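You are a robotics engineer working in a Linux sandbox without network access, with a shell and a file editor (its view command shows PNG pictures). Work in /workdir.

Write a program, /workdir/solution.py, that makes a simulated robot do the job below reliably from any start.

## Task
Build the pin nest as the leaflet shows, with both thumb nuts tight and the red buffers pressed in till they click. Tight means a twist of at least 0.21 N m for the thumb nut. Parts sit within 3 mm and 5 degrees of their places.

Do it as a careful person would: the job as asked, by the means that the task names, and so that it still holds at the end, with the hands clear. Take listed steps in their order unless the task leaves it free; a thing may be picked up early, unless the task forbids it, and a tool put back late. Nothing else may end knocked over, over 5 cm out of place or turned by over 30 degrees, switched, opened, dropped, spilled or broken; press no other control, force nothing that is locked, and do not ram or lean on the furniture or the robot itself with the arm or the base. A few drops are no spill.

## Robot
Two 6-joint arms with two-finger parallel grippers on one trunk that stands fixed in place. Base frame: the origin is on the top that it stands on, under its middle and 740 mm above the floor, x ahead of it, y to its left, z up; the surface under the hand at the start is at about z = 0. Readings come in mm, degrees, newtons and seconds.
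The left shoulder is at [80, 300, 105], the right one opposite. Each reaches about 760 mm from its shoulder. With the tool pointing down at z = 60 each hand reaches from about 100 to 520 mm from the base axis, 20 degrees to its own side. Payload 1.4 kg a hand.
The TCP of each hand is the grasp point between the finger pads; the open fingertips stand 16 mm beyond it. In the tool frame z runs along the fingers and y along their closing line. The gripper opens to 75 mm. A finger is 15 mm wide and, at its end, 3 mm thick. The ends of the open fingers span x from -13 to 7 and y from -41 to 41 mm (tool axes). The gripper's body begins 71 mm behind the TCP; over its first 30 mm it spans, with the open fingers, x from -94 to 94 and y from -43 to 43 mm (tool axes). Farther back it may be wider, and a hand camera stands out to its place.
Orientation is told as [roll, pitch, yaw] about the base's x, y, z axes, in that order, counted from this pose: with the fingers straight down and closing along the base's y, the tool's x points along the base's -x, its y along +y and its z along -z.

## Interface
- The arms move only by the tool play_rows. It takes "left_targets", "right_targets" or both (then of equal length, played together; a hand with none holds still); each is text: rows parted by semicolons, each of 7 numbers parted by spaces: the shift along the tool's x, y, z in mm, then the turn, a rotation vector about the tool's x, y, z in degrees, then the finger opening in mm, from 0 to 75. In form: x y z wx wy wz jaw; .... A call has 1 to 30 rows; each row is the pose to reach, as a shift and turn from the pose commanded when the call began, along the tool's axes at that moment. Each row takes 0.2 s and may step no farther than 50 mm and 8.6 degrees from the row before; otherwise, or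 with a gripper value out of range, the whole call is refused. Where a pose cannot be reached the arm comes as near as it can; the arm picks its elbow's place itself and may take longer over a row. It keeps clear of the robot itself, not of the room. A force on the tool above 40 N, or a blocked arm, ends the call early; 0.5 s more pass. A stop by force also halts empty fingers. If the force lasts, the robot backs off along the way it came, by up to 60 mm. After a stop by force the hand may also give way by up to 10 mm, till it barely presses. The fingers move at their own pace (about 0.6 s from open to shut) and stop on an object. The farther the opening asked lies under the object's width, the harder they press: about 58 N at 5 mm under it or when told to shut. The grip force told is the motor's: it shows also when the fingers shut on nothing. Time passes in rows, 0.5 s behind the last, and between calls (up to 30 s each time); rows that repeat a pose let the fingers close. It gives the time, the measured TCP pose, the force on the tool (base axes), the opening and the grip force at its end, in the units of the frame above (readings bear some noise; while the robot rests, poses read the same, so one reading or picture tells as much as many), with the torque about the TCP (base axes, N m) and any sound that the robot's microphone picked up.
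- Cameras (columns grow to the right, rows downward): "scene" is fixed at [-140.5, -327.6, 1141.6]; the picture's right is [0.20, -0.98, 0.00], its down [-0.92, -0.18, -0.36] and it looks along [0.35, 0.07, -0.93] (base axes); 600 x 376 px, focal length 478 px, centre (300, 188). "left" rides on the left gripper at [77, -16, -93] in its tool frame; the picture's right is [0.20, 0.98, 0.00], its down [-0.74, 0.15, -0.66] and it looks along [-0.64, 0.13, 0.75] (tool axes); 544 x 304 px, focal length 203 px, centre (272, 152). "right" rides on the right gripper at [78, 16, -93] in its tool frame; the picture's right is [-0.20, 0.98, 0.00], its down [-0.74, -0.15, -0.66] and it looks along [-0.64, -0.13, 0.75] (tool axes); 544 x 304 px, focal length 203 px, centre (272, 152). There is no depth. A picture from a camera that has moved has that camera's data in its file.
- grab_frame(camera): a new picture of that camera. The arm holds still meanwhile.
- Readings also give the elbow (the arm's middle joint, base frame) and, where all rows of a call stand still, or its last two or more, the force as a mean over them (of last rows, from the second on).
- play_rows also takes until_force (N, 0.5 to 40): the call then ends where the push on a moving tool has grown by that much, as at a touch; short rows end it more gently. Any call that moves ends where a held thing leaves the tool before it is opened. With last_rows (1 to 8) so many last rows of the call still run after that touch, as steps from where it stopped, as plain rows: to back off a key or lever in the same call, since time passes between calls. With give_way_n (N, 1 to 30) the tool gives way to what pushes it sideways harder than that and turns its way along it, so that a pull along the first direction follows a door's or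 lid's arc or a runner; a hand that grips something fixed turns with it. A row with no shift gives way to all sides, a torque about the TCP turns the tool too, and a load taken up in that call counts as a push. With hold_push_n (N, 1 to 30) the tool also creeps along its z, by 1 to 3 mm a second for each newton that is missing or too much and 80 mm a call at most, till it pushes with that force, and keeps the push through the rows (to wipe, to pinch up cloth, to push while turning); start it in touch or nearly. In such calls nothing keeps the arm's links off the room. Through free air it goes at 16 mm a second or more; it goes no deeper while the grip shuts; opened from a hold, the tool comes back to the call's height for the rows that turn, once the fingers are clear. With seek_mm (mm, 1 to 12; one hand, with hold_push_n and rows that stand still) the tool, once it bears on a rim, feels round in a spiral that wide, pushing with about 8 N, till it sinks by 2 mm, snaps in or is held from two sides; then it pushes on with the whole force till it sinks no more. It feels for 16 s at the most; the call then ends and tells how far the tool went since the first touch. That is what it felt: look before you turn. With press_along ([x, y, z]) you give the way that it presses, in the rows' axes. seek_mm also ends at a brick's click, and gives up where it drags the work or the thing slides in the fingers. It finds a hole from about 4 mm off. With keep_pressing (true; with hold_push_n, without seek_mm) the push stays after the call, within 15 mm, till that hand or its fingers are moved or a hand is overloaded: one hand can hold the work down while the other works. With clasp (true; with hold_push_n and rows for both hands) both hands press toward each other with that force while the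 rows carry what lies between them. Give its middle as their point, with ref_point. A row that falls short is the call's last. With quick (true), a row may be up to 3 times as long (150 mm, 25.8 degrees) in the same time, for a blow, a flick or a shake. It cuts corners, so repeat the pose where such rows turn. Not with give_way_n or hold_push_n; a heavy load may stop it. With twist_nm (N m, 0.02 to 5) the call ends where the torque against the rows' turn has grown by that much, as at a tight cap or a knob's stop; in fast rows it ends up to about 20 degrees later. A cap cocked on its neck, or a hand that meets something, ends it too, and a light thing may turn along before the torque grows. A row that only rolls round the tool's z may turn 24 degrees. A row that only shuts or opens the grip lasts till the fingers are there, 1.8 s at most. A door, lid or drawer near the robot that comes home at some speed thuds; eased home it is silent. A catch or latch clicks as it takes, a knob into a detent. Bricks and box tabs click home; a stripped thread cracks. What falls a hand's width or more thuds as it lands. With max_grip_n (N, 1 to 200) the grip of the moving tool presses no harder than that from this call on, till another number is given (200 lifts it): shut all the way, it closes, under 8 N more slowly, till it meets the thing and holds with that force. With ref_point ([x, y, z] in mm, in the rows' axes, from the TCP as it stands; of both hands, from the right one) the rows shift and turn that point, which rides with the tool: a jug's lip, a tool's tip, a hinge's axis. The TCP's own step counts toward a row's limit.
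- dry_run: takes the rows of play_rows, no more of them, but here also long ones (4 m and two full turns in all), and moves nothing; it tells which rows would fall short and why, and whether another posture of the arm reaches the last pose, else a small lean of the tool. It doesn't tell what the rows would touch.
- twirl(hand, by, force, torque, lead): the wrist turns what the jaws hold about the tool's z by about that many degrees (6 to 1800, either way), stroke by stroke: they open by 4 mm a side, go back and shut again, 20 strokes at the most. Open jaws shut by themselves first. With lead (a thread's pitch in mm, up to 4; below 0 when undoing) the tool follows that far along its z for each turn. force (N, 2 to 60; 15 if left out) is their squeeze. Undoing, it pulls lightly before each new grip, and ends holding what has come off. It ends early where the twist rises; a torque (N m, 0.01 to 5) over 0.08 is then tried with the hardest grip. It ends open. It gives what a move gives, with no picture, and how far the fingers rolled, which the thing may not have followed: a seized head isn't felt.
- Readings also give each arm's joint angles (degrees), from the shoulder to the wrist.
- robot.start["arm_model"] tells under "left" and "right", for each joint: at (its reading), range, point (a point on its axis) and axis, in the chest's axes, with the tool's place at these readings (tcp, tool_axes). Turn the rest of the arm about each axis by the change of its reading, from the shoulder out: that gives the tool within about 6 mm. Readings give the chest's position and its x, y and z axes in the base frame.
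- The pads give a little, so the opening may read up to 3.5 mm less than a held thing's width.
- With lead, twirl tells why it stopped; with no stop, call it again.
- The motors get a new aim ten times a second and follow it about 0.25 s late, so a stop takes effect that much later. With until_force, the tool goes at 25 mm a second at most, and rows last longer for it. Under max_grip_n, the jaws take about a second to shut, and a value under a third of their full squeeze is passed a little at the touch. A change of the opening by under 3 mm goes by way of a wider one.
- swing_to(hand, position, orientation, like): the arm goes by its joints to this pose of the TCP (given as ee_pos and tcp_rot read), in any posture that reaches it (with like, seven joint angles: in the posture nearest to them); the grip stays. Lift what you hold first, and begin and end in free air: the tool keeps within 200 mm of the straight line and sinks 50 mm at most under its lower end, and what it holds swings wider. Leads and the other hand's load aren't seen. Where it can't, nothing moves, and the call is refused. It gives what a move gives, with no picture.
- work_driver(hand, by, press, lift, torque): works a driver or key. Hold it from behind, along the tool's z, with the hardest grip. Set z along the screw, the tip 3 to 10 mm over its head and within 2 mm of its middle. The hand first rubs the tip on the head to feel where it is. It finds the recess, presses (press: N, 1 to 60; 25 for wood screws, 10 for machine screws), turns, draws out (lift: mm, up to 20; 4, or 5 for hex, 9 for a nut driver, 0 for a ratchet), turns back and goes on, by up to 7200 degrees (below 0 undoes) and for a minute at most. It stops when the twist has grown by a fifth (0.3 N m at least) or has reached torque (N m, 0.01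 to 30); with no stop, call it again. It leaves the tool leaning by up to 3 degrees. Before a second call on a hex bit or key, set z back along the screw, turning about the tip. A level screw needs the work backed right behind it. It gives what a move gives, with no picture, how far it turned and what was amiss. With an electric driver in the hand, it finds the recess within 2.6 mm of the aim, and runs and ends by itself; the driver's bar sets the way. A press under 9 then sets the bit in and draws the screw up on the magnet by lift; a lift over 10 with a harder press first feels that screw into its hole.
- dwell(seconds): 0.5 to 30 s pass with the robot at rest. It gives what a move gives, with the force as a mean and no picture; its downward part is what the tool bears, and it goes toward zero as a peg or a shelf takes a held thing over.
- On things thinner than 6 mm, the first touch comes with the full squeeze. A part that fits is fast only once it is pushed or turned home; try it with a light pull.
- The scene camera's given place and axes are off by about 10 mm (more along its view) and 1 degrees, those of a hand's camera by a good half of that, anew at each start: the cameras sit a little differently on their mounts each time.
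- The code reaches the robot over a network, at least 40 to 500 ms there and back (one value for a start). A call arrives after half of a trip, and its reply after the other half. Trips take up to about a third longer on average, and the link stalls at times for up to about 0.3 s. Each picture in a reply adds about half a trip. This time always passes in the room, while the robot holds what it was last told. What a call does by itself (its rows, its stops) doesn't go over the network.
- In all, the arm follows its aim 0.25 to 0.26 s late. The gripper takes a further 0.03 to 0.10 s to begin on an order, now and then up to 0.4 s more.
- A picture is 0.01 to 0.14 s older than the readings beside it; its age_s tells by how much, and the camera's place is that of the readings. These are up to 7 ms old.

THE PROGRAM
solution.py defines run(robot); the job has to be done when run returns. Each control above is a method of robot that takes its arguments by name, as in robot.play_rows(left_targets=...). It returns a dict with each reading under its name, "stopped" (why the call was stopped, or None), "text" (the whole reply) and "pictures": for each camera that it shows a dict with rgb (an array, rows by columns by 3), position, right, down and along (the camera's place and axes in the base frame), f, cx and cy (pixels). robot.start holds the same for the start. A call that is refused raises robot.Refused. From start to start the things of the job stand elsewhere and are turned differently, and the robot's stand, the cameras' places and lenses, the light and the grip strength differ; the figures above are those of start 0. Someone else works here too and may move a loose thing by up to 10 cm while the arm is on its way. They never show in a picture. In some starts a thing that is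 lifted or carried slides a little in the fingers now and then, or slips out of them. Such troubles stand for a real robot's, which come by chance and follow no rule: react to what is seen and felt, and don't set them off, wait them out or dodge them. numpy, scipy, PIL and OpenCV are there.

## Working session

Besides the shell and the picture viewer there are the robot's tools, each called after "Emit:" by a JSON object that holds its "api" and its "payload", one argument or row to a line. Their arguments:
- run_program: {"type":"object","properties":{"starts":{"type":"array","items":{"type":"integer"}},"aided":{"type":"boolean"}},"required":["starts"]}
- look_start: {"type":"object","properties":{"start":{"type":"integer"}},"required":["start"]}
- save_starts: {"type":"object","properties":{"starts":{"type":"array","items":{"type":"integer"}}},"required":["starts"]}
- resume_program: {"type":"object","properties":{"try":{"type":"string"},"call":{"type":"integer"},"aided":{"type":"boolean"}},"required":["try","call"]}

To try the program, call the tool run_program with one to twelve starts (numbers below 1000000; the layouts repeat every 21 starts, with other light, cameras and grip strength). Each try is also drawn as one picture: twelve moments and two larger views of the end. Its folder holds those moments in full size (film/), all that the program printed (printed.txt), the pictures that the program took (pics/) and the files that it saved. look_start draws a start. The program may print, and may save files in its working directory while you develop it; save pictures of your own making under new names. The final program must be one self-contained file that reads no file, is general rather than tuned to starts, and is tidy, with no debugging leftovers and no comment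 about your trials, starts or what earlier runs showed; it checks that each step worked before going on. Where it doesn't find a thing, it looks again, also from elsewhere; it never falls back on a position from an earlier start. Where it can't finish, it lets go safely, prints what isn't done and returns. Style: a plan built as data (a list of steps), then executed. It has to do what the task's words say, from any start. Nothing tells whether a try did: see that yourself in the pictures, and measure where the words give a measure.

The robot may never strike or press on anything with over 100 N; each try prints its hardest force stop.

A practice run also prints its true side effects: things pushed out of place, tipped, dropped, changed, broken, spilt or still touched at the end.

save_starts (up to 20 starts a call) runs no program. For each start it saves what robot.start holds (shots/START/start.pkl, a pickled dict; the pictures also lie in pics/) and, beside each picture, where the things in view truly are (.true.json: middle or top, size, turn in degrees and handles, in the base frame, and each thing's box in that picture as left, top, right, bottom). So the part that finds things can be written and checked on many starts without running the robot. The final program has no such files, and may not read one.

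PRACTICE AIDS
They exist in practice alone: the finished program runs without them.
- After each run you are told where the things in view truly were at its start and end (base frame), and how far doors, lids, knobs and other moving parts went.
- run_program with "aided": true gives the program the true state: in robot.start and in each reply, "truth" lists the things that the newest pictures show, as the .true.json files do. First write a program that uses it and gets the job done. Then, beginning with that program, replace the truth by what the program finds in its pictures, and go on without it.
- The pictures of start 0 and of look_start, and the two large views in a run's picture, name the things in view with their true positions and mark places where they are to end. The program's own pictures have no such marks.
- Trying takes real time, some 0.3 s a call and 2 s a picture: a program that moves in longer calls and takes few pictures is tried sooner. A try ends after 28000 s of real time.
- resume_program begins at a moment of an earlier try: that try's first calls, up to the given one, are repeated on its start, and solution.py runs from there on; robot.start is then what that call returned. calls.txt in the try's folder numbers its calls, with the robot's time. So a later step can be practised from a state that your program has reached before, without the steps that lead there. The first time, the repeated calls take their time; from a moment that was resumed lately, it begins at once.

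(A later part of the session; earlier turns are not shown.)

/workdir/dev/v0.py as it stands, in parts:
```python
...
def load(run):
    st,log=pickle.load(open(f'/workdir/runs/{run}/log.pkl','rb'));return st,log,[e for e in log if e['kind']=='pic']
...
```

```bash
cd /workdir; cat dev/v0.py; cat dev/t11.py; cat solution.py; cat dev/mont.py
```

```text
from kin import *
import pickle,cv2
from scipy.ndimage import map_coordinates
np.set_printoptions(precision=2,suppress=True,linewidth=170)
def load(run):
    st,log=pickle.load(open(f'/workdir/runs/{run}/log.pkl','rb'));return st,log,[e for e in log if e['kind']=='pic']
def proj(p,C,X):
    x=(np.asarray(X,float)-C[:3,3])@C[:3,:3];return x[...,:2]/np.maximum(x[...,2:],1)*p['f']+[p['cx']-.5,p['cy']-.5]
def bump(T,x): return T@pose(Rot.from_rotvec(x[3:6],degrees=True).as_matrix(),x[:3])
def ortho(p,C,x0,x1,y0,y1,z,res):
    X,Y=np.meshgrid(np.arange(x1,x0,-res),np.arange(y1,y0,-res),indexing='ij')
    uv=proj(p,C,np.stack([X,Y,X*0+z],-1)).astype(np.float32)
    return cv2.remap(p['rgb'],uv[...,0],uv[...,1],cv2.INTER_CUBIC)[...,::-1]
from scipy.optimize import least_squares
def seg(a,b,step=4):
    a,b=np.array(a,float),np.array(b,float);n=max(int(np.linalg.norm(b-a)/step),1) if step>0 else -step
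    t=(np.arange(n)+.5)/n;return a+(b-a)*t[:,None],np.tile((b-a)/np.linalg.norm(b-a),(n,1))
def circ(c,r,n=16):
    a=np.arange(n)*2*np.pi/n;return np.array(c)+r*np.stack([np.cos(a),np.sin(a),0*a],1),np.stack([-np.sin(a),np.cos(a),0*a],1)
def cat(L): return np.vstack([l[0] for l in L]),np.vstack([l[1] for l in L])
def rect(hx,hy,z,c,n):
    return [seg([hx,-hy+c,z],[hx,hy-c,z],-n[1]),seg([-hx,-hy+c,z],[-hx,hy-c,z],-n[1]),seg([-hx+c,hy,z],[hx-c,hy,z],-n[0]),seg([-hx+c,-hy,z],[hx-c,-hy,z],-n[0])]
def base_model(g):
    hx,hy,z,pitch,r,bx,by,br,ox=g
    L=rect(hx,hy,z,8,(25,45))
    L+=[circ([ox,0,z],r)]+[circ([ox+pitch*np.sin(a),pitch*np.cos(a),z],r) for a in np.arange(6)*np.pi/3]+[circ([bx,s*by,z],br) for s in(1,-1)]
    return cat(L)
def prep(p):
    if 'im' in p: return
    im=p['rgb'].astype(np.float32);p['im']=cv2.GaussianBlur(np.sqrt(im)*16,(0,0),0.7)
    p['gx']=cv2.Sobel(p['im'],cv2.CV_32F,1,0)/8;p['gy']=cv2.Sobel(p['im'],cv2.CV_32F,0,1)/8
    p.setdefault('ok',np.ones(im.shape[:2],bool))
def samp(im,uv): return cv2.remap(im,uv[...,0].astype(np.float32),uv[...,1].astype(np.float32),cv2.INTER_LINEAR,borderMode=cv2.BORDER_REPLICATE)
def project2(p,C,X,D):
    uv=proj(p,C,X);t=proj(p,C,X+D*.1)-uv;t/=np.linalg.norm(t,axis=1,keepdims=True)+1e-12
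    return uv,np.stack([t[:,1],-t[:,0]],1)
def inside(p,uv):
    h,w=p['ok'].shape;u=np.round(uv).astype(int)
    return (u[...,0]>1)&(u[...,0]<w-2)&(u[...,1]>1)&(u[...,1]<h-2)&p['ok'][u[...,1].clip(0,h-1),u[...,0].clip(0,w-1)]
def search(p,uv,n,rng):
    s=np.arange(-rng,rng+.01,.5);P=uv[:,None]+n[:,None]*s[None,:,None]
    g=np.linalg.norm(samp(p['gx'],P)*n[:,None,0:1]+samp(p['gy'],P)*n[:,None,1:2],axis=2)
    pk=np.zeros_like(g,bool);pk[:,1:-1]=(g[:,1:-1]>=g[:,2:])&(g[:,1:-1]>g[:,:-2])
    k=(np.where(pk,g,0)*np.exp(-.5*(s/(rng*.7))**2)).argmax(1).clip(1,len(s)-2);i=np.arange(len(k))
    a,b,c=g[i,k-1],g[i,k],g[i,k+1]
    d=s[k]+.25*((a-c)/np.minimum(a-2*b+c,-1e-6)).clip(-1,1)
    return d,np.where(pk[i,k],b,0)
def coarse(p,C,X,D,R=40):
    best=(-1,)
    h,w=p['ok'].shape
    E=[]
    for a in np.arange(8)*np.pi/8:
        e=np.linalg.norm(p['gx']*np.cos(a)+p['gy']*np.sin(a),axis=2)-.7*np.linalg.norm(-p['gx']*np.sin(a)+p['gy']*np.cos(a),axis=2)
        E.append(cv2.dilate(np.clip(e-2,0,10)*p['ok'],np.ones((3,3))))
    E=np.pad(np.array(E),((0,0),(1,1),(1,1)))
    g=np.arange(-R,R+1,2.5);G=np.stack(np.meshgrid(g,g,[0]),-1).reshape(-1,3);c=X.mean(0)
    for dz in(-12,-4,4,12):
      for yaw in np.arange(-6,6.1,2):
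        Y=(X-c)@rz(yaw).T+c+[0,0,dz];uv,n=project2(p,C,Y,D@rz(yaw).T)
        b=np.round(np.arctan2(n[:,1],n[:,0])/np.pi*8).astype(int)%8
        u=np.round(proj(p,C,Y[None]+G[:,None])).astype(int)+1
        sc=E[b[None],u[...,1].clip(0,h+1),u[...,0].clip(0,w+1)].mean(1);k=sc.argmax()
        if sc[k]>best[0]: best=(sc[k],pose(rz(yaw),c-rz(yaw)@c+G[k]+[0,0,dz]))
    return inv(best[1])@C,best[0]
def fitcam(p,C,X,D,ranges=(6,4,3,2,2)):
    for rng in ranges:
        uv,n=project2(p,C,X,D);d,g=search(p,uv,n,rng);w=inside(p,uv)*np.clip(g/12,0,1);tg=uv+n*d[:,None]
        f=lambda x:np.r_[w*((proj(p,bump(C,x),X)-tg)*n).sum(1),x/[30,30,30,10,10,10]]
        r=least_squares(f,np.zeros(6),loss='cauchy',f_scale=rng/4);C=bump(C,r.x)
    res=((proj(p,C,X)-tg)*n).sum(1)
    return C,(tg,n,w,res)
def draw(p,uvs,k=3,cols=((0,0,255),(0,255,0),(255,0,255),(255,255,0))):
    im=cv2.resize(p['rgb'][...,::-1],None,fx=k,fy=k,interpolation=cv2.INTER_CUBIC)
    for j,uv in enumerate(uvs):
      for u in uv:
        if np.abs(u).max()<2000: cv2.circle(im,tuple(np.round((u+.5)*k-.5).astype(int).tolist()),1,cols[j%len(cols)],-1)
    return im
from v0 import *
from mont import mont
# bundle adjustment of the finger outline (right-hand convention; left pictures are mirrored)
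V=np.array([[6.5,-3,15],[6.5,-6,-10],[6.5,-21,-52],[5,-25,-68],[6.5,0,15],[-3,0,14],[-55,-3,-36],
            [6.5,3,15],[6.5,6,-10],[6.5,22,-52],[6,25,-63],[-30,25,-63],[6.5,0,15],[-3,0,14],[-55,3,-36]],float)
SG=np.array([-1]*7+[1]*8)
ED=[(0,1,8),(1,2,14),(2,3,6),(4,0,2),(5,4,4),(6,5,16),(8,7,8),(9,8,14),(10,9,5),(11,10,8),(7,12,2),(13,14,16)]
def pts(V,jaw):
    W=V+np.outer(SG,[0,jaw/2,0]);L=[]
    for a,b,n in ED:
        t=np.linspace(.12,.88,n) if n>2 else np.array([.4,.6]);d=W[b]-W[a];L.append((W[a]+t[:,None]*d,np.tile(d/np.linalg.norm(d),(n,1))))
    return cat(L)
MY=np.diag([1.,-1,1,1]);MX=np.diag([-1.,1,1,1])
D=[]
def add(st,h,rgb,jaw,key):
    M=inv(read_pose(st,h))@cam_pose(st['pictures'][h])
    if h=='left': M=MY@M@MX;rgb=rgb[:,::-1]
    g=np.minimum(rgb.astype(np.float32).mean(2),125)
    p=dict(rgb=np.ascontiguousarray(rgb),f=203.3,cx=272,cy=152);g=cv2.GaussianBlur(g,(0,0),.8)
    p['gx']=cv2.Sobel(g,cv2.CV_32F,1,0)/8;p['gy']=cv2.Sobel(g,cv2.CV_32F,0,1)/8
    D.append(dict(p=p,M=M,jaw=jaw,key=key+h))
for s in range(21):
    st=pickle.load(open(f'../shots/{s}/start.pkl','rb'))
    for h in SIDE: add(st,h,st['pictures'][h]['rgb'],75,str(s))
st,log,pics=load('007_start16')
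for e in pics[:14]:
    j=e['r'][e['side']+'_gripper_width']
    if j>15:
        for k in range(3): add(st,e['side'],e['pic']['rgb'],j,'16')
for run in ['005_start16','005_start5']:
    st,log,pics=load(run)
    for h in SIDE: add(st,h,np.median([e['pic']['rgb'] for e in pics if e['side']==h],0).astype(np.uint8),75,run[9:])
keys=sorted({d['key'] for d in D});mo={k:np.zeros(6) for k in keys};V0=V.copy()
def match(d,rng):
    p=d['p'];X,T=pts(V,d['jaw']);C=bump(d['M'],mo[d['key']]);uv,n=project2(p,C,X,T)
    s=np.arange(-rng,rng+.01,.25);P=uv[:,None]+n[:,None]*s[None,:,None]
    g=-(samp(p['gx'],P)*n[:,None,0]+samp(p['gy'],P)*n[:,None,1]);k=(g*np.exp(-.5*(s/rng)**2)).argmax(1)
    return uv+n*s[k][:,None],n,np.clip(g[np.arange(len(k)),k]/15,0,1)
for it,rng in enumerate([18,14,10,6,4,3,3,2,2,2,2]):
    N=45+6*len(keys);H=np.zeros((N,N));b=np.zeros(N);rs=[]
    for d in D:
        tg,n,w=match(d,rng);k=45+6*keys.index(d['key'])
        f=lambda x:((proj(d['p'],bump(d['M'],mo[d['key']]+x[45:]),pts(V+x[:45].reshape(15,3),d['jaw'])[0])-tg)*n).sum(1)
        r=f(np.zeros(51));J=np.array([(f(np.eye(51)[i]*.01)-r)/.01 for i in range(51)]).T
        W=w**2/(1+(r/(rng/4))**2)/(rng/3)**2;ix=np.r_[0:45,k:k+6];H[np.ix_(ix,ix)]+=J.T@(J*W[:,None]);b[ix]+=J.T@(W*r);rs.append(r)
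    sv=np.full((15,3),3. if it>2 else .01);sv[[0,4,7,12]]=np.minimum(sv[0],[1.,1,1.])
    pr=1/np.r_[sv.ravel(),np.tile([4,4,4,.5,.5,.5],len(keys))]**2;x=np.r_[(V-V0).ravel(),np.ravel([mo[k] for k in keys])]
    dx=-np.linalg.solve(H+np.diag(pr),b+pr*x);V=V+dx[:45].reshape(15,3)
    for i,k in enumerate(keys): mo[k]+=dx[45+6*i:51+6*i]
print(np.median(np.abs(rs)),V.round(1).tolist())
A=np.array([mo[k] for k in keys]);print(A.mean(0),A.std(0))
for k in['16left','16right','5left','5right']: print(k,mo[k]*([-1,1,1,1,-1,-1] if 'left' in k else 1))
mont([draw(d['p'],[proj(d['p'],bump(d['M'],mo[d['key']]),pts(V,d['jaw'])[0])],2)[180:,120:980] for d in [D[0],D[13],D[50],D[-1]]],'/workdir/v/a.png',1,2)
import sys,pickle,time
sys.path.insert(0,'/workdir/dev')
from kin import *
def run(robot):
    log=[]
    arms={h:Arm(robot,h,log) for h in SIDE}
    L,R=arms['left'],arms['right']
    for h,a in arms.items():
        settle(a,[-75 if h=='right' else -100,0,80,80,90,0])
        for j in (75,60,45,30,20,10,0):
            a.rows([a.cmd]*4,jaw=j);a.pic()
    L.jaw=30;R.jaw=0
    settle(L,[0,-5,90,78,90,0]);settle(R,[0,-5,90,78,90,0])
    settle(R,ik('right',tool([215,-135,205],62,40)))
    for yaw,tilt,lean in [(-40,10,0),(30,0,0),(-130,0,0)]:
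        q=ik('left',tool([280,40,125],yaw,tilt,lean));print(q)
        settle(L,q);R.pic();L.pic()
    settle(L,[0,-5,90,78,90,0])
    R.jaw=75
    for p,yaw,tilt in [([330,-300,120],0,5),([330,-230,110],30,10),([330,-330,115],-30,10),([235,-190,60],0,20),([235,-190,120],0,20),([160,-150,110],55,10),([160,-150,50],55,20),([160,-150,110],55,10),([300,-100,110],40,10),([395,-135,60],25,25),([300,-100,130],40,10)]:
        q=ik('right',tool(p,yaw,tilt));print(q)
        settle(R,q);R.pic()
    pickle.dump((robot.start,log),open('log.pkl','wb'))
import sys,cv2,numpy as np,os
def mont(files,out,scale=1.5,cols=2,rot=False,crop=None):
    ims=[]
    for f in files:
        im=cv2.imread(f) if isinstance(f,str) else f
        if crop: im=im[crop[1]:crop[3],crop[0]:crop[2]]
        if rot: im=im[::-1,::-1]
        im=cv2.resize(im,None,fx=scale,fy=scale,interpolation=cv2.INTER_CUBIC)
        if isinstance(f,str): cv2.putText(im,os.path.basename(f)[:-4],(3,14),0,0.5,(255,0,255),1)
        ims.append(im)
    h=max(i.shape[0] for i in ims); w=max(i.shape[1] for i in ims)
    ims=[cv2.copyMakeBorder(i,0,h-i.shape[0],0,w-i.shape[1],0) for i in ims]
    while len(ims)%cols: ims.append(ims[0]*0)
    cv2.imwrite(out,np.vstack([np.hstack(ims[i:i+cols]) for i in range(0,len(ims),cols)]))
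if __name__=='__main__':
    a=sys.argv[1:]
    mont(a[2:],'/workdir/v/a.png',float(a[0]),int(a[1]))
```

View /workdir/start0/pics/000_scene.png

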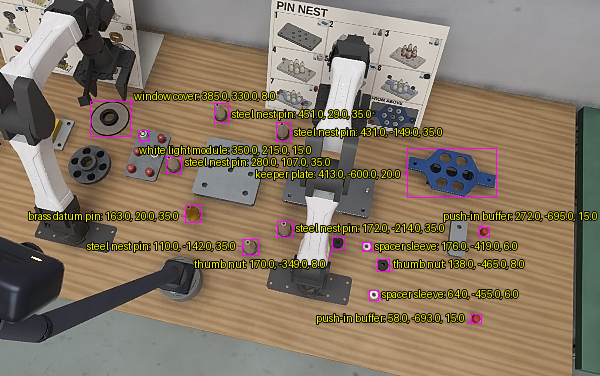

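```bash
cd /workdir; ls runs/007_start16/pics | head -80; cat dev/t12.py; cat dev/t6.py; python3 -c "
import json
print(json.dumps(json.load(open('shots/16/pics/000_scene.true.json')))[:3000])"; ls shots/16/pics
```

```text
000_left.json
000_left.png
000_right.json
000_right.png
000_scene.json
000_scene.png
004_left.json
004_left.png
006_left.json
006_left.png
008_left.json
008_left.png
010_left.json
010_left.png
013_left.json
013_left.png
015_left.json
015_left.png
017_left.json
017_left.png
021_right.json
021_right.png
023_right.json
023_right.png
025_right.json
025_right.png
028_right.json
028_right.png
030_right.json
030_right.png
032_right.json
032_right.png
034_right.json
034_right.png
041_right.json
041_right.png
042_left.json
042_left.png
045_right.json
045_right.png
046_left.json
046_left.png
049_right.json
049_right.png
050_left.json
050_left.png
054_right.json
054_right.png
056_right.json
056_right.png
058_right.json
058_right.png
061_right.json
061_right.png
063_right.json
063_right.png
065_right.json
065_right.png
068_right.json
068_right.png
070_right.json
070_right.png
072_right.json
072_right.png
075_right.json
075_right.png
077_right.json
077_right.png
from v0 import *
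from mont import mont
E=[e for e in pickle.load(open('fit2.pkl','rb')) if e['inl']>.75 and '16' in e['run']]
for e in E: e['C'][1,3]-=50
def fuse(T,z,hx,hy,res=.4):
    L=[]
    for e in E:
        C=inv(T)@e['C'];X,Y=np.meshgrid(np.arange(hx,-hx,-res),np.arange(hy,-hy,-res),indexing='ij')
        uv=proj(e['pic'],C,np.stack([X,Y,X*0+z],-1));ok=inside(e['pic'],uv)
        if ok.mean()>.75 and np.linalg.norm(C[:2,3])<C[2,3]*1.5: L.append(np.where(ok[...,None],samp(e['pic']['rgb'],uv)[...,::-1],np.nan))
    print(len(L));im=np.nan_to_num(np.nanmedian(L,0)).astype(np.uint8)
    for a in range(-120,121,20):
        for b in range(-120,121,20): cv2.circle(im,(int((hy-b)/res),int((hx-a)/res)),1,(0,0,255),-1)
    return im
mont([fuse(pose(rz(5),[399,-312,0]),24,80,130),fuse(pose(rz(0),[300,210,0]),18,100,100),fuse(pose(rz(0),[310,-50,0]),15,80,130),fuse(pose(rz(0),[310,-50,0]),47,80,130)],'/workdir/v/a.png',1,2)
exec(open('t5.py').read().split("for run in")[0])
def fk2(side,q,d):
    s=SIDE[side]
    R1=rx(d[3])@ry(d[4])@rz(-s*q[0]);p0=np.array([60,300.*s,105])+d[:3];p1=p0+R1@[20+d[5],d[6],0]
    R2=R1@ry(q[1]);p2=p1+R2@[0,0,264+d[7]]
    R3=R2@ry(q[2]-90);p3=p2+R3@[245+d[8],0,60]
    R4=R3@rx(d[12])@rz(d[13])@ry(q[3]-90);p4=p3+R4@[d[10],0,-74-d[9]]
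    R5=R4@rx(s*(q[4]-90));R6=R5@ry(d[11])@rz(s*q[5])
    return pose(R6@FLIP,p4+R6@[-44,0,-166.3])
names=dict(off=(range(0,6),3),cam=(range(6,12),[5,5,5,1,1,1]),sag=(range(12,18),.5),lag=(range(18,24),.3),gain=(range(24,30),3),base=(range(30,33),10),tilt=(range(33,35),1),sh=(range(35,37),5),link=(range(37,40),5),twist=(range(40,44),[3,1,1,1]))
for run in ['005_start16','005_start5']:
  st=load(run)[0]
  for h in SIDE:
    L=[e for e in E if e['run']==run and e['side']==h]
    M=inv(read_pose(st,h))@cam_pose(st['pictures'][h])
    for e in L:
        e['C'][1,3]-=50
        e['q']=ik(h,cam_pose(e['pic'])@inv(M));e['g']=grav(h,e['q']);e['lag']=ik(h,e['cmd'])-e['q']
        e['W']=np.linalg.cholesky(np.linalg.inv(np.linalg.inv(e['info'])+np.diag([.3,.3,.3,.1,.1,.1])**2)).T
    print(run,h)
    for use in ['off cam lag sag base','off cam lag sag link','off cam lag sag gain','off cam lag sag link base','off cam lag sag base tilt sh link twist gain']:
        idx=np.concatenate([list(names[n][0]) for n in use.split()]);sg=np.concatenate([np.ones(len(names[n][0]))*names[n][1] for n in use.split()])
        def res(y,raw=False):
            x=np.zeros(44);x[idx]=y;o=[]
            for e in L:
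                q=e['q']+x[:6]+x[12:18]*e['g']+x[18:24]*np.tanh(e['lag']/.2)+x[24:30]*(e['q']-[0,20,80,70,90,0])/100
                d=err(e['C'],fk2(h,q,x[30:])@bump(M,x[6:12]))
                o.append(d if raw else e['W']@d)
            return np.array(o) if raw else np.r_[np.ravel(o),y/sg]
        r=least_squares(res,np.zeros(len(idx)),loss='soft_l1');x=np.zeros(44);x[idx]=r.x
        print('  cost %.0f'%r.cost,'mad',1.48*np.median(np.abs(res(r.x,True)),0),*[f'{n} {x[names[n][0]]}' for n in use.split() if n not in ('lag',)])
{"time_s": 0.0, "things": [{"name": "brass datum pin", "centre": [102.0, 24.0, 35.0], "size": [36.0, 36.0, 70.0], "yaw": 104.0, "tilt": 0, "foot_top_z": [0.0, 70.0], "box": [242, 204, 258, 226]}, {"name": "steel nest pin", "centre": [441.0, 91.0, 35.0], "size": [36.0, 36.0, 70.0], "yaw": -100.0, "tilt": 0, "foot_top_z": [0.0, 70.0], "box": [314, 115, 327, 136]}, {"name": "steel nest pin", "centre": [126.0, 210.0, 35.0], "size": [36.0, 36.0, 70.0], "yaw": -50.0, "tilt": 0, "foot_top_z": [0.0, 70.0], "box": [200, 158, 215, 179]}, {"name": "steel nest pin", "centre": [166.0, 20.0, 35.0], "size": [36.0, 36.0, 70.0], "yaw": -60.0, "tilt": 0, "foot_top_z": [0.0, 70.0], "box": [262, 189, 277, 210]}, {"name": "steel nest pin", "centre": [426.0, 255.0, 35.0], "size": [36.0, 36.0, 70.0], "yaw": 145.0, "tilt": 0, "foot_top_z": [0.0, 70.0], "box": [270, 91, 282, 111]}, {"name": "steel nest pin", "centre": [300.0, 329.0, 35.0], "size": [36.0, 36.0, 70.0], "yaw": -12.0, "tilt": 0, "foot_top_z": [0.0, 70.0], "box": [220, 101, 233, 122]}, {"name": "steel nest pin", "centre": [440.0, 191.0, 16.0], "size": [36.0, 36.0, 70.0], "yaw": 80.0, "tilt": 99, "foot_top_z": [-15.0, 46.0], "box": [285, 107, 303, 123]}, {"name": "keeper plate", "centre": [399.0, -312.0, 20.0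], "size": [222.0, 116.0, 8.0], "yaw": -85.0, "tilt": 0, "foot_top_z": [16.0, 24.0], "box": [408, 198, 483, 250]}, {"name": "spacer sleeve", "centre": [133.0, -120.0, 6.0], "size": [20.0, 20.0, 12.0], "yaw": 61.0, "tilt": 0, "foot_top_z": [0.0, 12.0], "box": [298, 242, 307, 252]}, {"name": "thumb nut", "centre": [446.0, -95.0, 8.0], "size": [28.0, 28.0, 15.0], "yaw": -89.0, "tilt": 0, "foot_top_z": [0.0, 15.0], "box": [369, 159, 380, 170]}, {"name": "push-in buffer", "centre": [276.0, -200.0, 15.0], "size": [18.0, 18.0, 29.0], "yaw": 177.0, "tilt": 0, "foot_top_z": [0.0, 29.0], "box": [363, 221, 371, 231]}, {"name": "thumb nut", "centre": [439.0, -150.0, 8.0], "size": [28.0, 28.0, 15.0], "yaw": 90.0, "tilt": 0, "foot_top_z": [0.0, 15.0]}, {"name": "push-in buffer", "centre": [142.0, -425.0, 15.0], "size": [18.0, 18.0, 29.0], "yaw": 15.0, "tilt": 0, "foot_top_z": [0.0, 29.0], "box": [409, 324, 420, 335]}, {"name": "plate rest", "centre": [399.0, -312.0, 8.0], "size": [110.0, 80.0, 16.0], "yaw": -85.0, "tilt": 0, "foot_top_z": [0.0, 16.0], "box": [419, 214, 457, 247]}, {"name": "red light module", "centre": [350.0, 415.0, 15.0], "size": [20.0, 20.0, 22.0], "yaw": -90.0, "tilt": 0, "foot_top_z": [4.0, 27.0], "box": [217, 90, 224, 99]}, {"name": "pin holder", "centre": [300.0, 210.0, 9.0], "size": [164.0, 164.0, 18.0], "yaw": -90.0, "tilt": 0, "foot_top_z": [0.0, 18.0], "box": [216, 109, 296, 171]}]}
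000_left.json
000_left.png
000_left.true.json
000_right.json
000_right.png
000_right.true.json
000_scene.json
000_scene.png
000_scene.true.json
```

```bash
cd /workdir; P=runs/007_start16/pics; python3 dev/mont.py 1.6 2 $P/054_right.png $P/056_right.png $P/061_right.png $P/063_right.png $P/068_right.png $P/075_right.png
```

```text
(no output)
```

View /workdir/v/a.png

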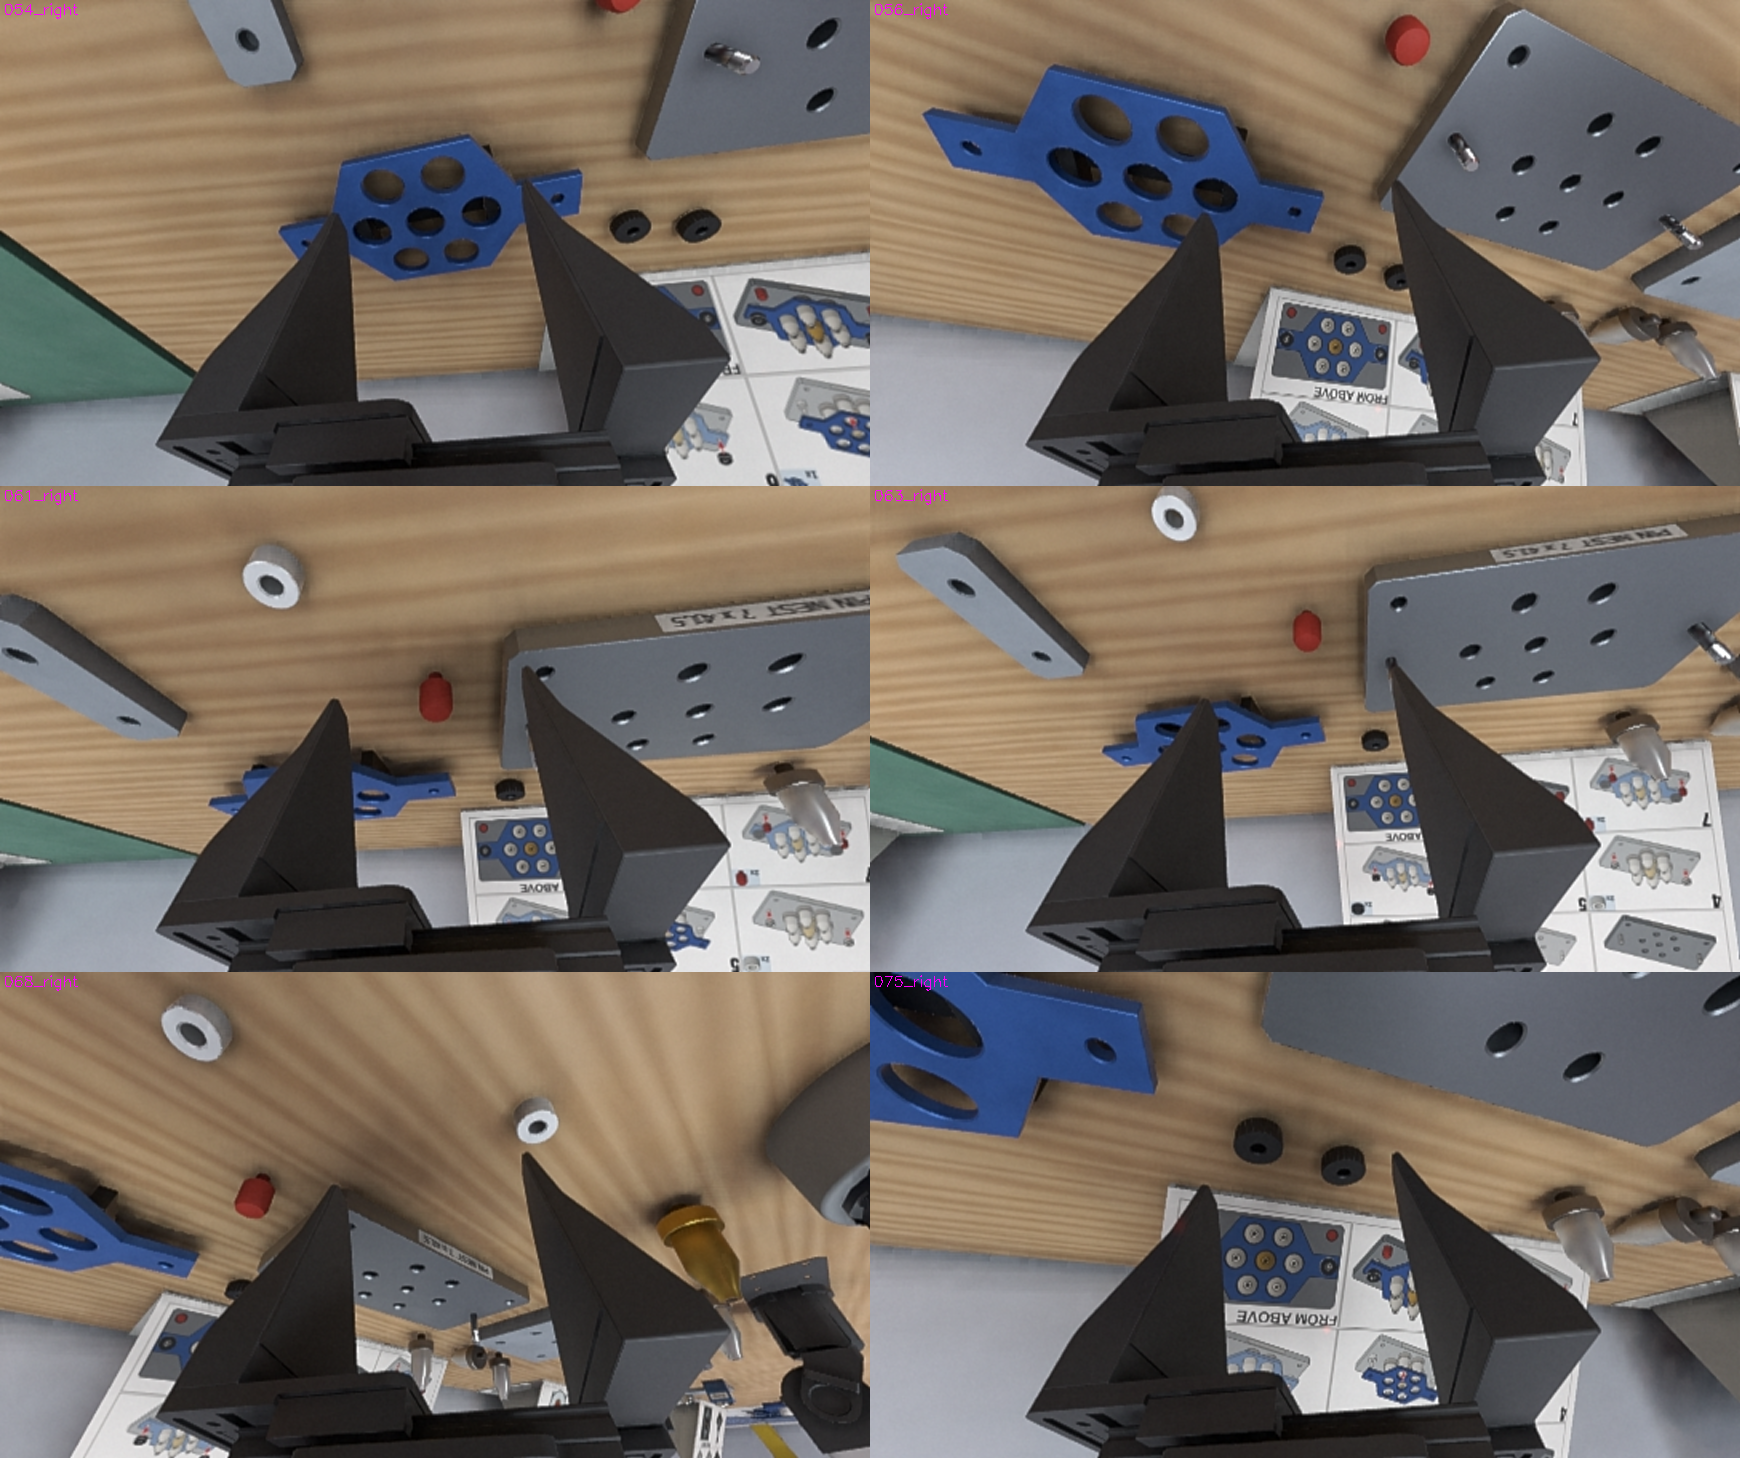

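```bash
cd /workdir/dev; sed -n 1,25p t5.py; python3 t6.py 2>&1 | grep -v "^  cost.*gain" | cut -c1-420
```

```text
from v0 import *
E=[e for e in pickle.load(open('fit2.pkl','rb')) if e['inl']>.6]
def grav(h,q):
    T,P,A=chain(h,q)
    cs=[((P[1]+P[2])/2,1.3,2),((P[2]+P[3])/2,1.0,3),(P[3],.45,3),(P[4],.4,4),(P[4]+T[:3,2]*70,.75,6)]
    return np.array([sum(np.cross(c-P[j],[0,0,-9.81*m])@A[j] for c,m,k in cs if k>j) for j in range(6)])/1000
def err(A,B):
    D=inv(A)@B;return np.r_[D[:3,3],Rot.from_matrix(D[:3,:3]).as_rotvec(degrees=True)]
for run in ['005_start16','005_start5']:
  st=load(run)[0]
  print([ (t['name'],t['centre']) for e in E if e['run']==run for t in (e['truth'] or []) if t['name']=='nest base'][:1])
  for h in SIDE:
    L=[e for e in E if e['run']==run and e['side']==h]
    M=inv(read_pose(st,h))@cam_pose(st['pictures'][h])
    for e in L:
        e['C'][1,3]-=50
        e['q']=ik(h,cam_pose(e['pic'])@inv(M));e['g']=grav(h,e['q']);e['lag']=ik(h,e['cmd'])-e['q'];e['mv']=e['q']-ik(h,read_pose(e['r'],h))
    print(run,h,len(L),'moving',np.std([e['mv'] for e in L],0),'raw',np.mean([err(cam_pose(e['pic']),e['C']) for e in L],0))
    for name,use in [('off',[1,1,0,0,0,0]),('off+base',[1,1,0,0,0,1]),('off+sag',[1,1,1,0,0,0]),('off+sag+lag',[1,1,1,1,0,0]),('all',[1,1,1,1,1,1])]:
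        U=np.repeat(use,6)
        def res(x,raw=False):
            x=x*U;o=[]
            for e in L:
                q=e['q']+x[:6]+x[12:18]*e['g']+x[18:24]*np.tanh(e['lag']/.2)+x[24:30]*np.tanh(e['g']/.05)
                d=err(e['C'],bump(np.eye(4),x[30:36]*[1,1,1,1,1,0])@fk(h,q)@bump(M,x[6:12]))
005_start16 left
  cost 102 mad [0.95 1.02 0.69 0.21 0.16 0.14] off [ 0.08  0.31 -1.14 -3.82  0.89  2.48] cam [-0.49  0.52 -7.26  0.66 -0.15 -0.35] sag [-0.    0.04  0.16 -0.02 -0.08  0.  ] base [-18.52   2.05  -1.13]
  cost 310 mad [1.62 1.61 1.89 0.49 0.37 0.39] off [ 2.06 -2.84  1.88 -4.06  1.27  4.21] cam [ -0.11   7.61 -16.51   0.54  -0.1   -0.48] sag [ 0.    0.2   0.03  0.58 -1.82 -0.  ] link [ 1.28 -4.2  15.4 ]
  cost 99 mad [0.89 1.01 0.61 0.2  0.14 0.12] off [ 0.09  0.26 -1.76 -3.9   0.88  2.5 ] cam [-0.51  0.87 -7.84  0.63 -0.15 -0.35] sag [-0.    0.04  0.29  0.13 -0.21 -0.  ] link [ 1.   -1.14  3.91] base [-18.23   1.94   1.  ]
005_start16 right
  cost 111 mad [1.31 1.51 0.33 0.33 0.19 0.21] off [-0.14 -0.31  0.26  2.89  0.52 -2.61] cam [ 2.46  3.82  0.25  0.49  0.17 -0.4 ] sag [-0.    0.07  0.01  0.61  1.47 -0.  ] base [12.32  2.83 -4.41]
  cost 220 mad [2.34 2.25 1.17 0.3  0.27 0.19] off [-1.17  1.03  0.49  2.58  0.6  -3.61] cam [ 1.7   0.13  4.34  0.48  0.25 -0.3 ] sag [-0.   -0.03 -0.1   0.53  1.64  0.  ] link [4.36 5.21 0.62]
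  cost 109 mad [1.39 1.74 0.35 0.32 0.22 0.2 ] off [-0.15 -0.44  0.05  2.72  0.52 -2.63] cam [ 2.41  4.04  0.01  0.49  0.17 -0.4 ] sag [0.   0.07 0.09 0.78 1.43 0.  ] link [ 1.32 -0.42  3.44] base [12.35  3.06 -2.18]
005_start5 left
  cost 138 mad [1.13 1.77 0.71 0.31 0.26 0.24] off [-0.48 -0.41  2.78  1.35  0.73 -1.48] cam [-4.34  2.84 -3.07 -0.19 -0.23  0.39] sag [-0.    0.05 -0.36  0.49  0.44  0.  ] base [ 4.51 -6.35 -5.76]
  cost 164 mad [1.52 1.98 0.63 0.38 0.24 0.24] off [-0.35  1.37  0.55  0.88  0.83 -1.37] cam [-4.19 -0.68  0.51 -0.19 -0.28  0.33] sag [-0.   -0.04 -0.13  0.88  0.56  0.  ] link [1.73 0.54 0.75]
  cost 133 mad [1.23 1.82 0.61 0.31 0.26 0.24] off [-0.47 -0.25  2.43  1.33  0.73 -1.46] cam [-4.42  3.59 -3.71 -0.18 -0.24  0.39] sag [-0.    0.04 -0.34  0.75  0.4  -0.  ] link [ 1.1  -2.29  4.25] base [ 5.18 -6.96 -4.15]
005_start5 right
  cost 152 mad [1.5  1.24 0.88 0.19 0.34 0.16] off [ 0.07 -1.07 -1.74  0.01  1.29  0.75] cam [ 3.68  2.99 -8.61  0.66 -0.43 -0.73] sag [ 0.    0.08  0.57 -0.03  0.35 -0.  ] base [ 3.29  2.76 -3.38]
  cost 162 mad [1.54 1.3  0.8  0.19 0.31 0.14] off [-0.04 -0.84 -2.22 -0.14  1.3   0.66] cam [ 3.65  0.87 -6.24  0.66 -0.41 -0.73] sag [-0.    0.08  0.64  0.22  0.37  0.  ] link [ 0.12  2.77 -0.56]
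  cost 152 mad [1.55 1.09 0.92 0.19 0.35 0.16] off [ 0.06 -1.28 -1.6   0.08  1.29  0.74] cam [ 3.68  2.83 -8.44  0.66 -0.43 -0.73] sag [-0.    0.09  0.56  0.02  0.35  0.  ] link [0.31 0.8  0.17] base [ 3.08  2.59 -3.59]
```

```bash
cd /workdir; P=runs/006_start22/pics; ls $P/*.png | wc -l; python3 dev/mont.py 0.8 4 $(ls $P/*right.png | tail -13) $(ls $P/*left.png | tail -11)
```

```text
30
```

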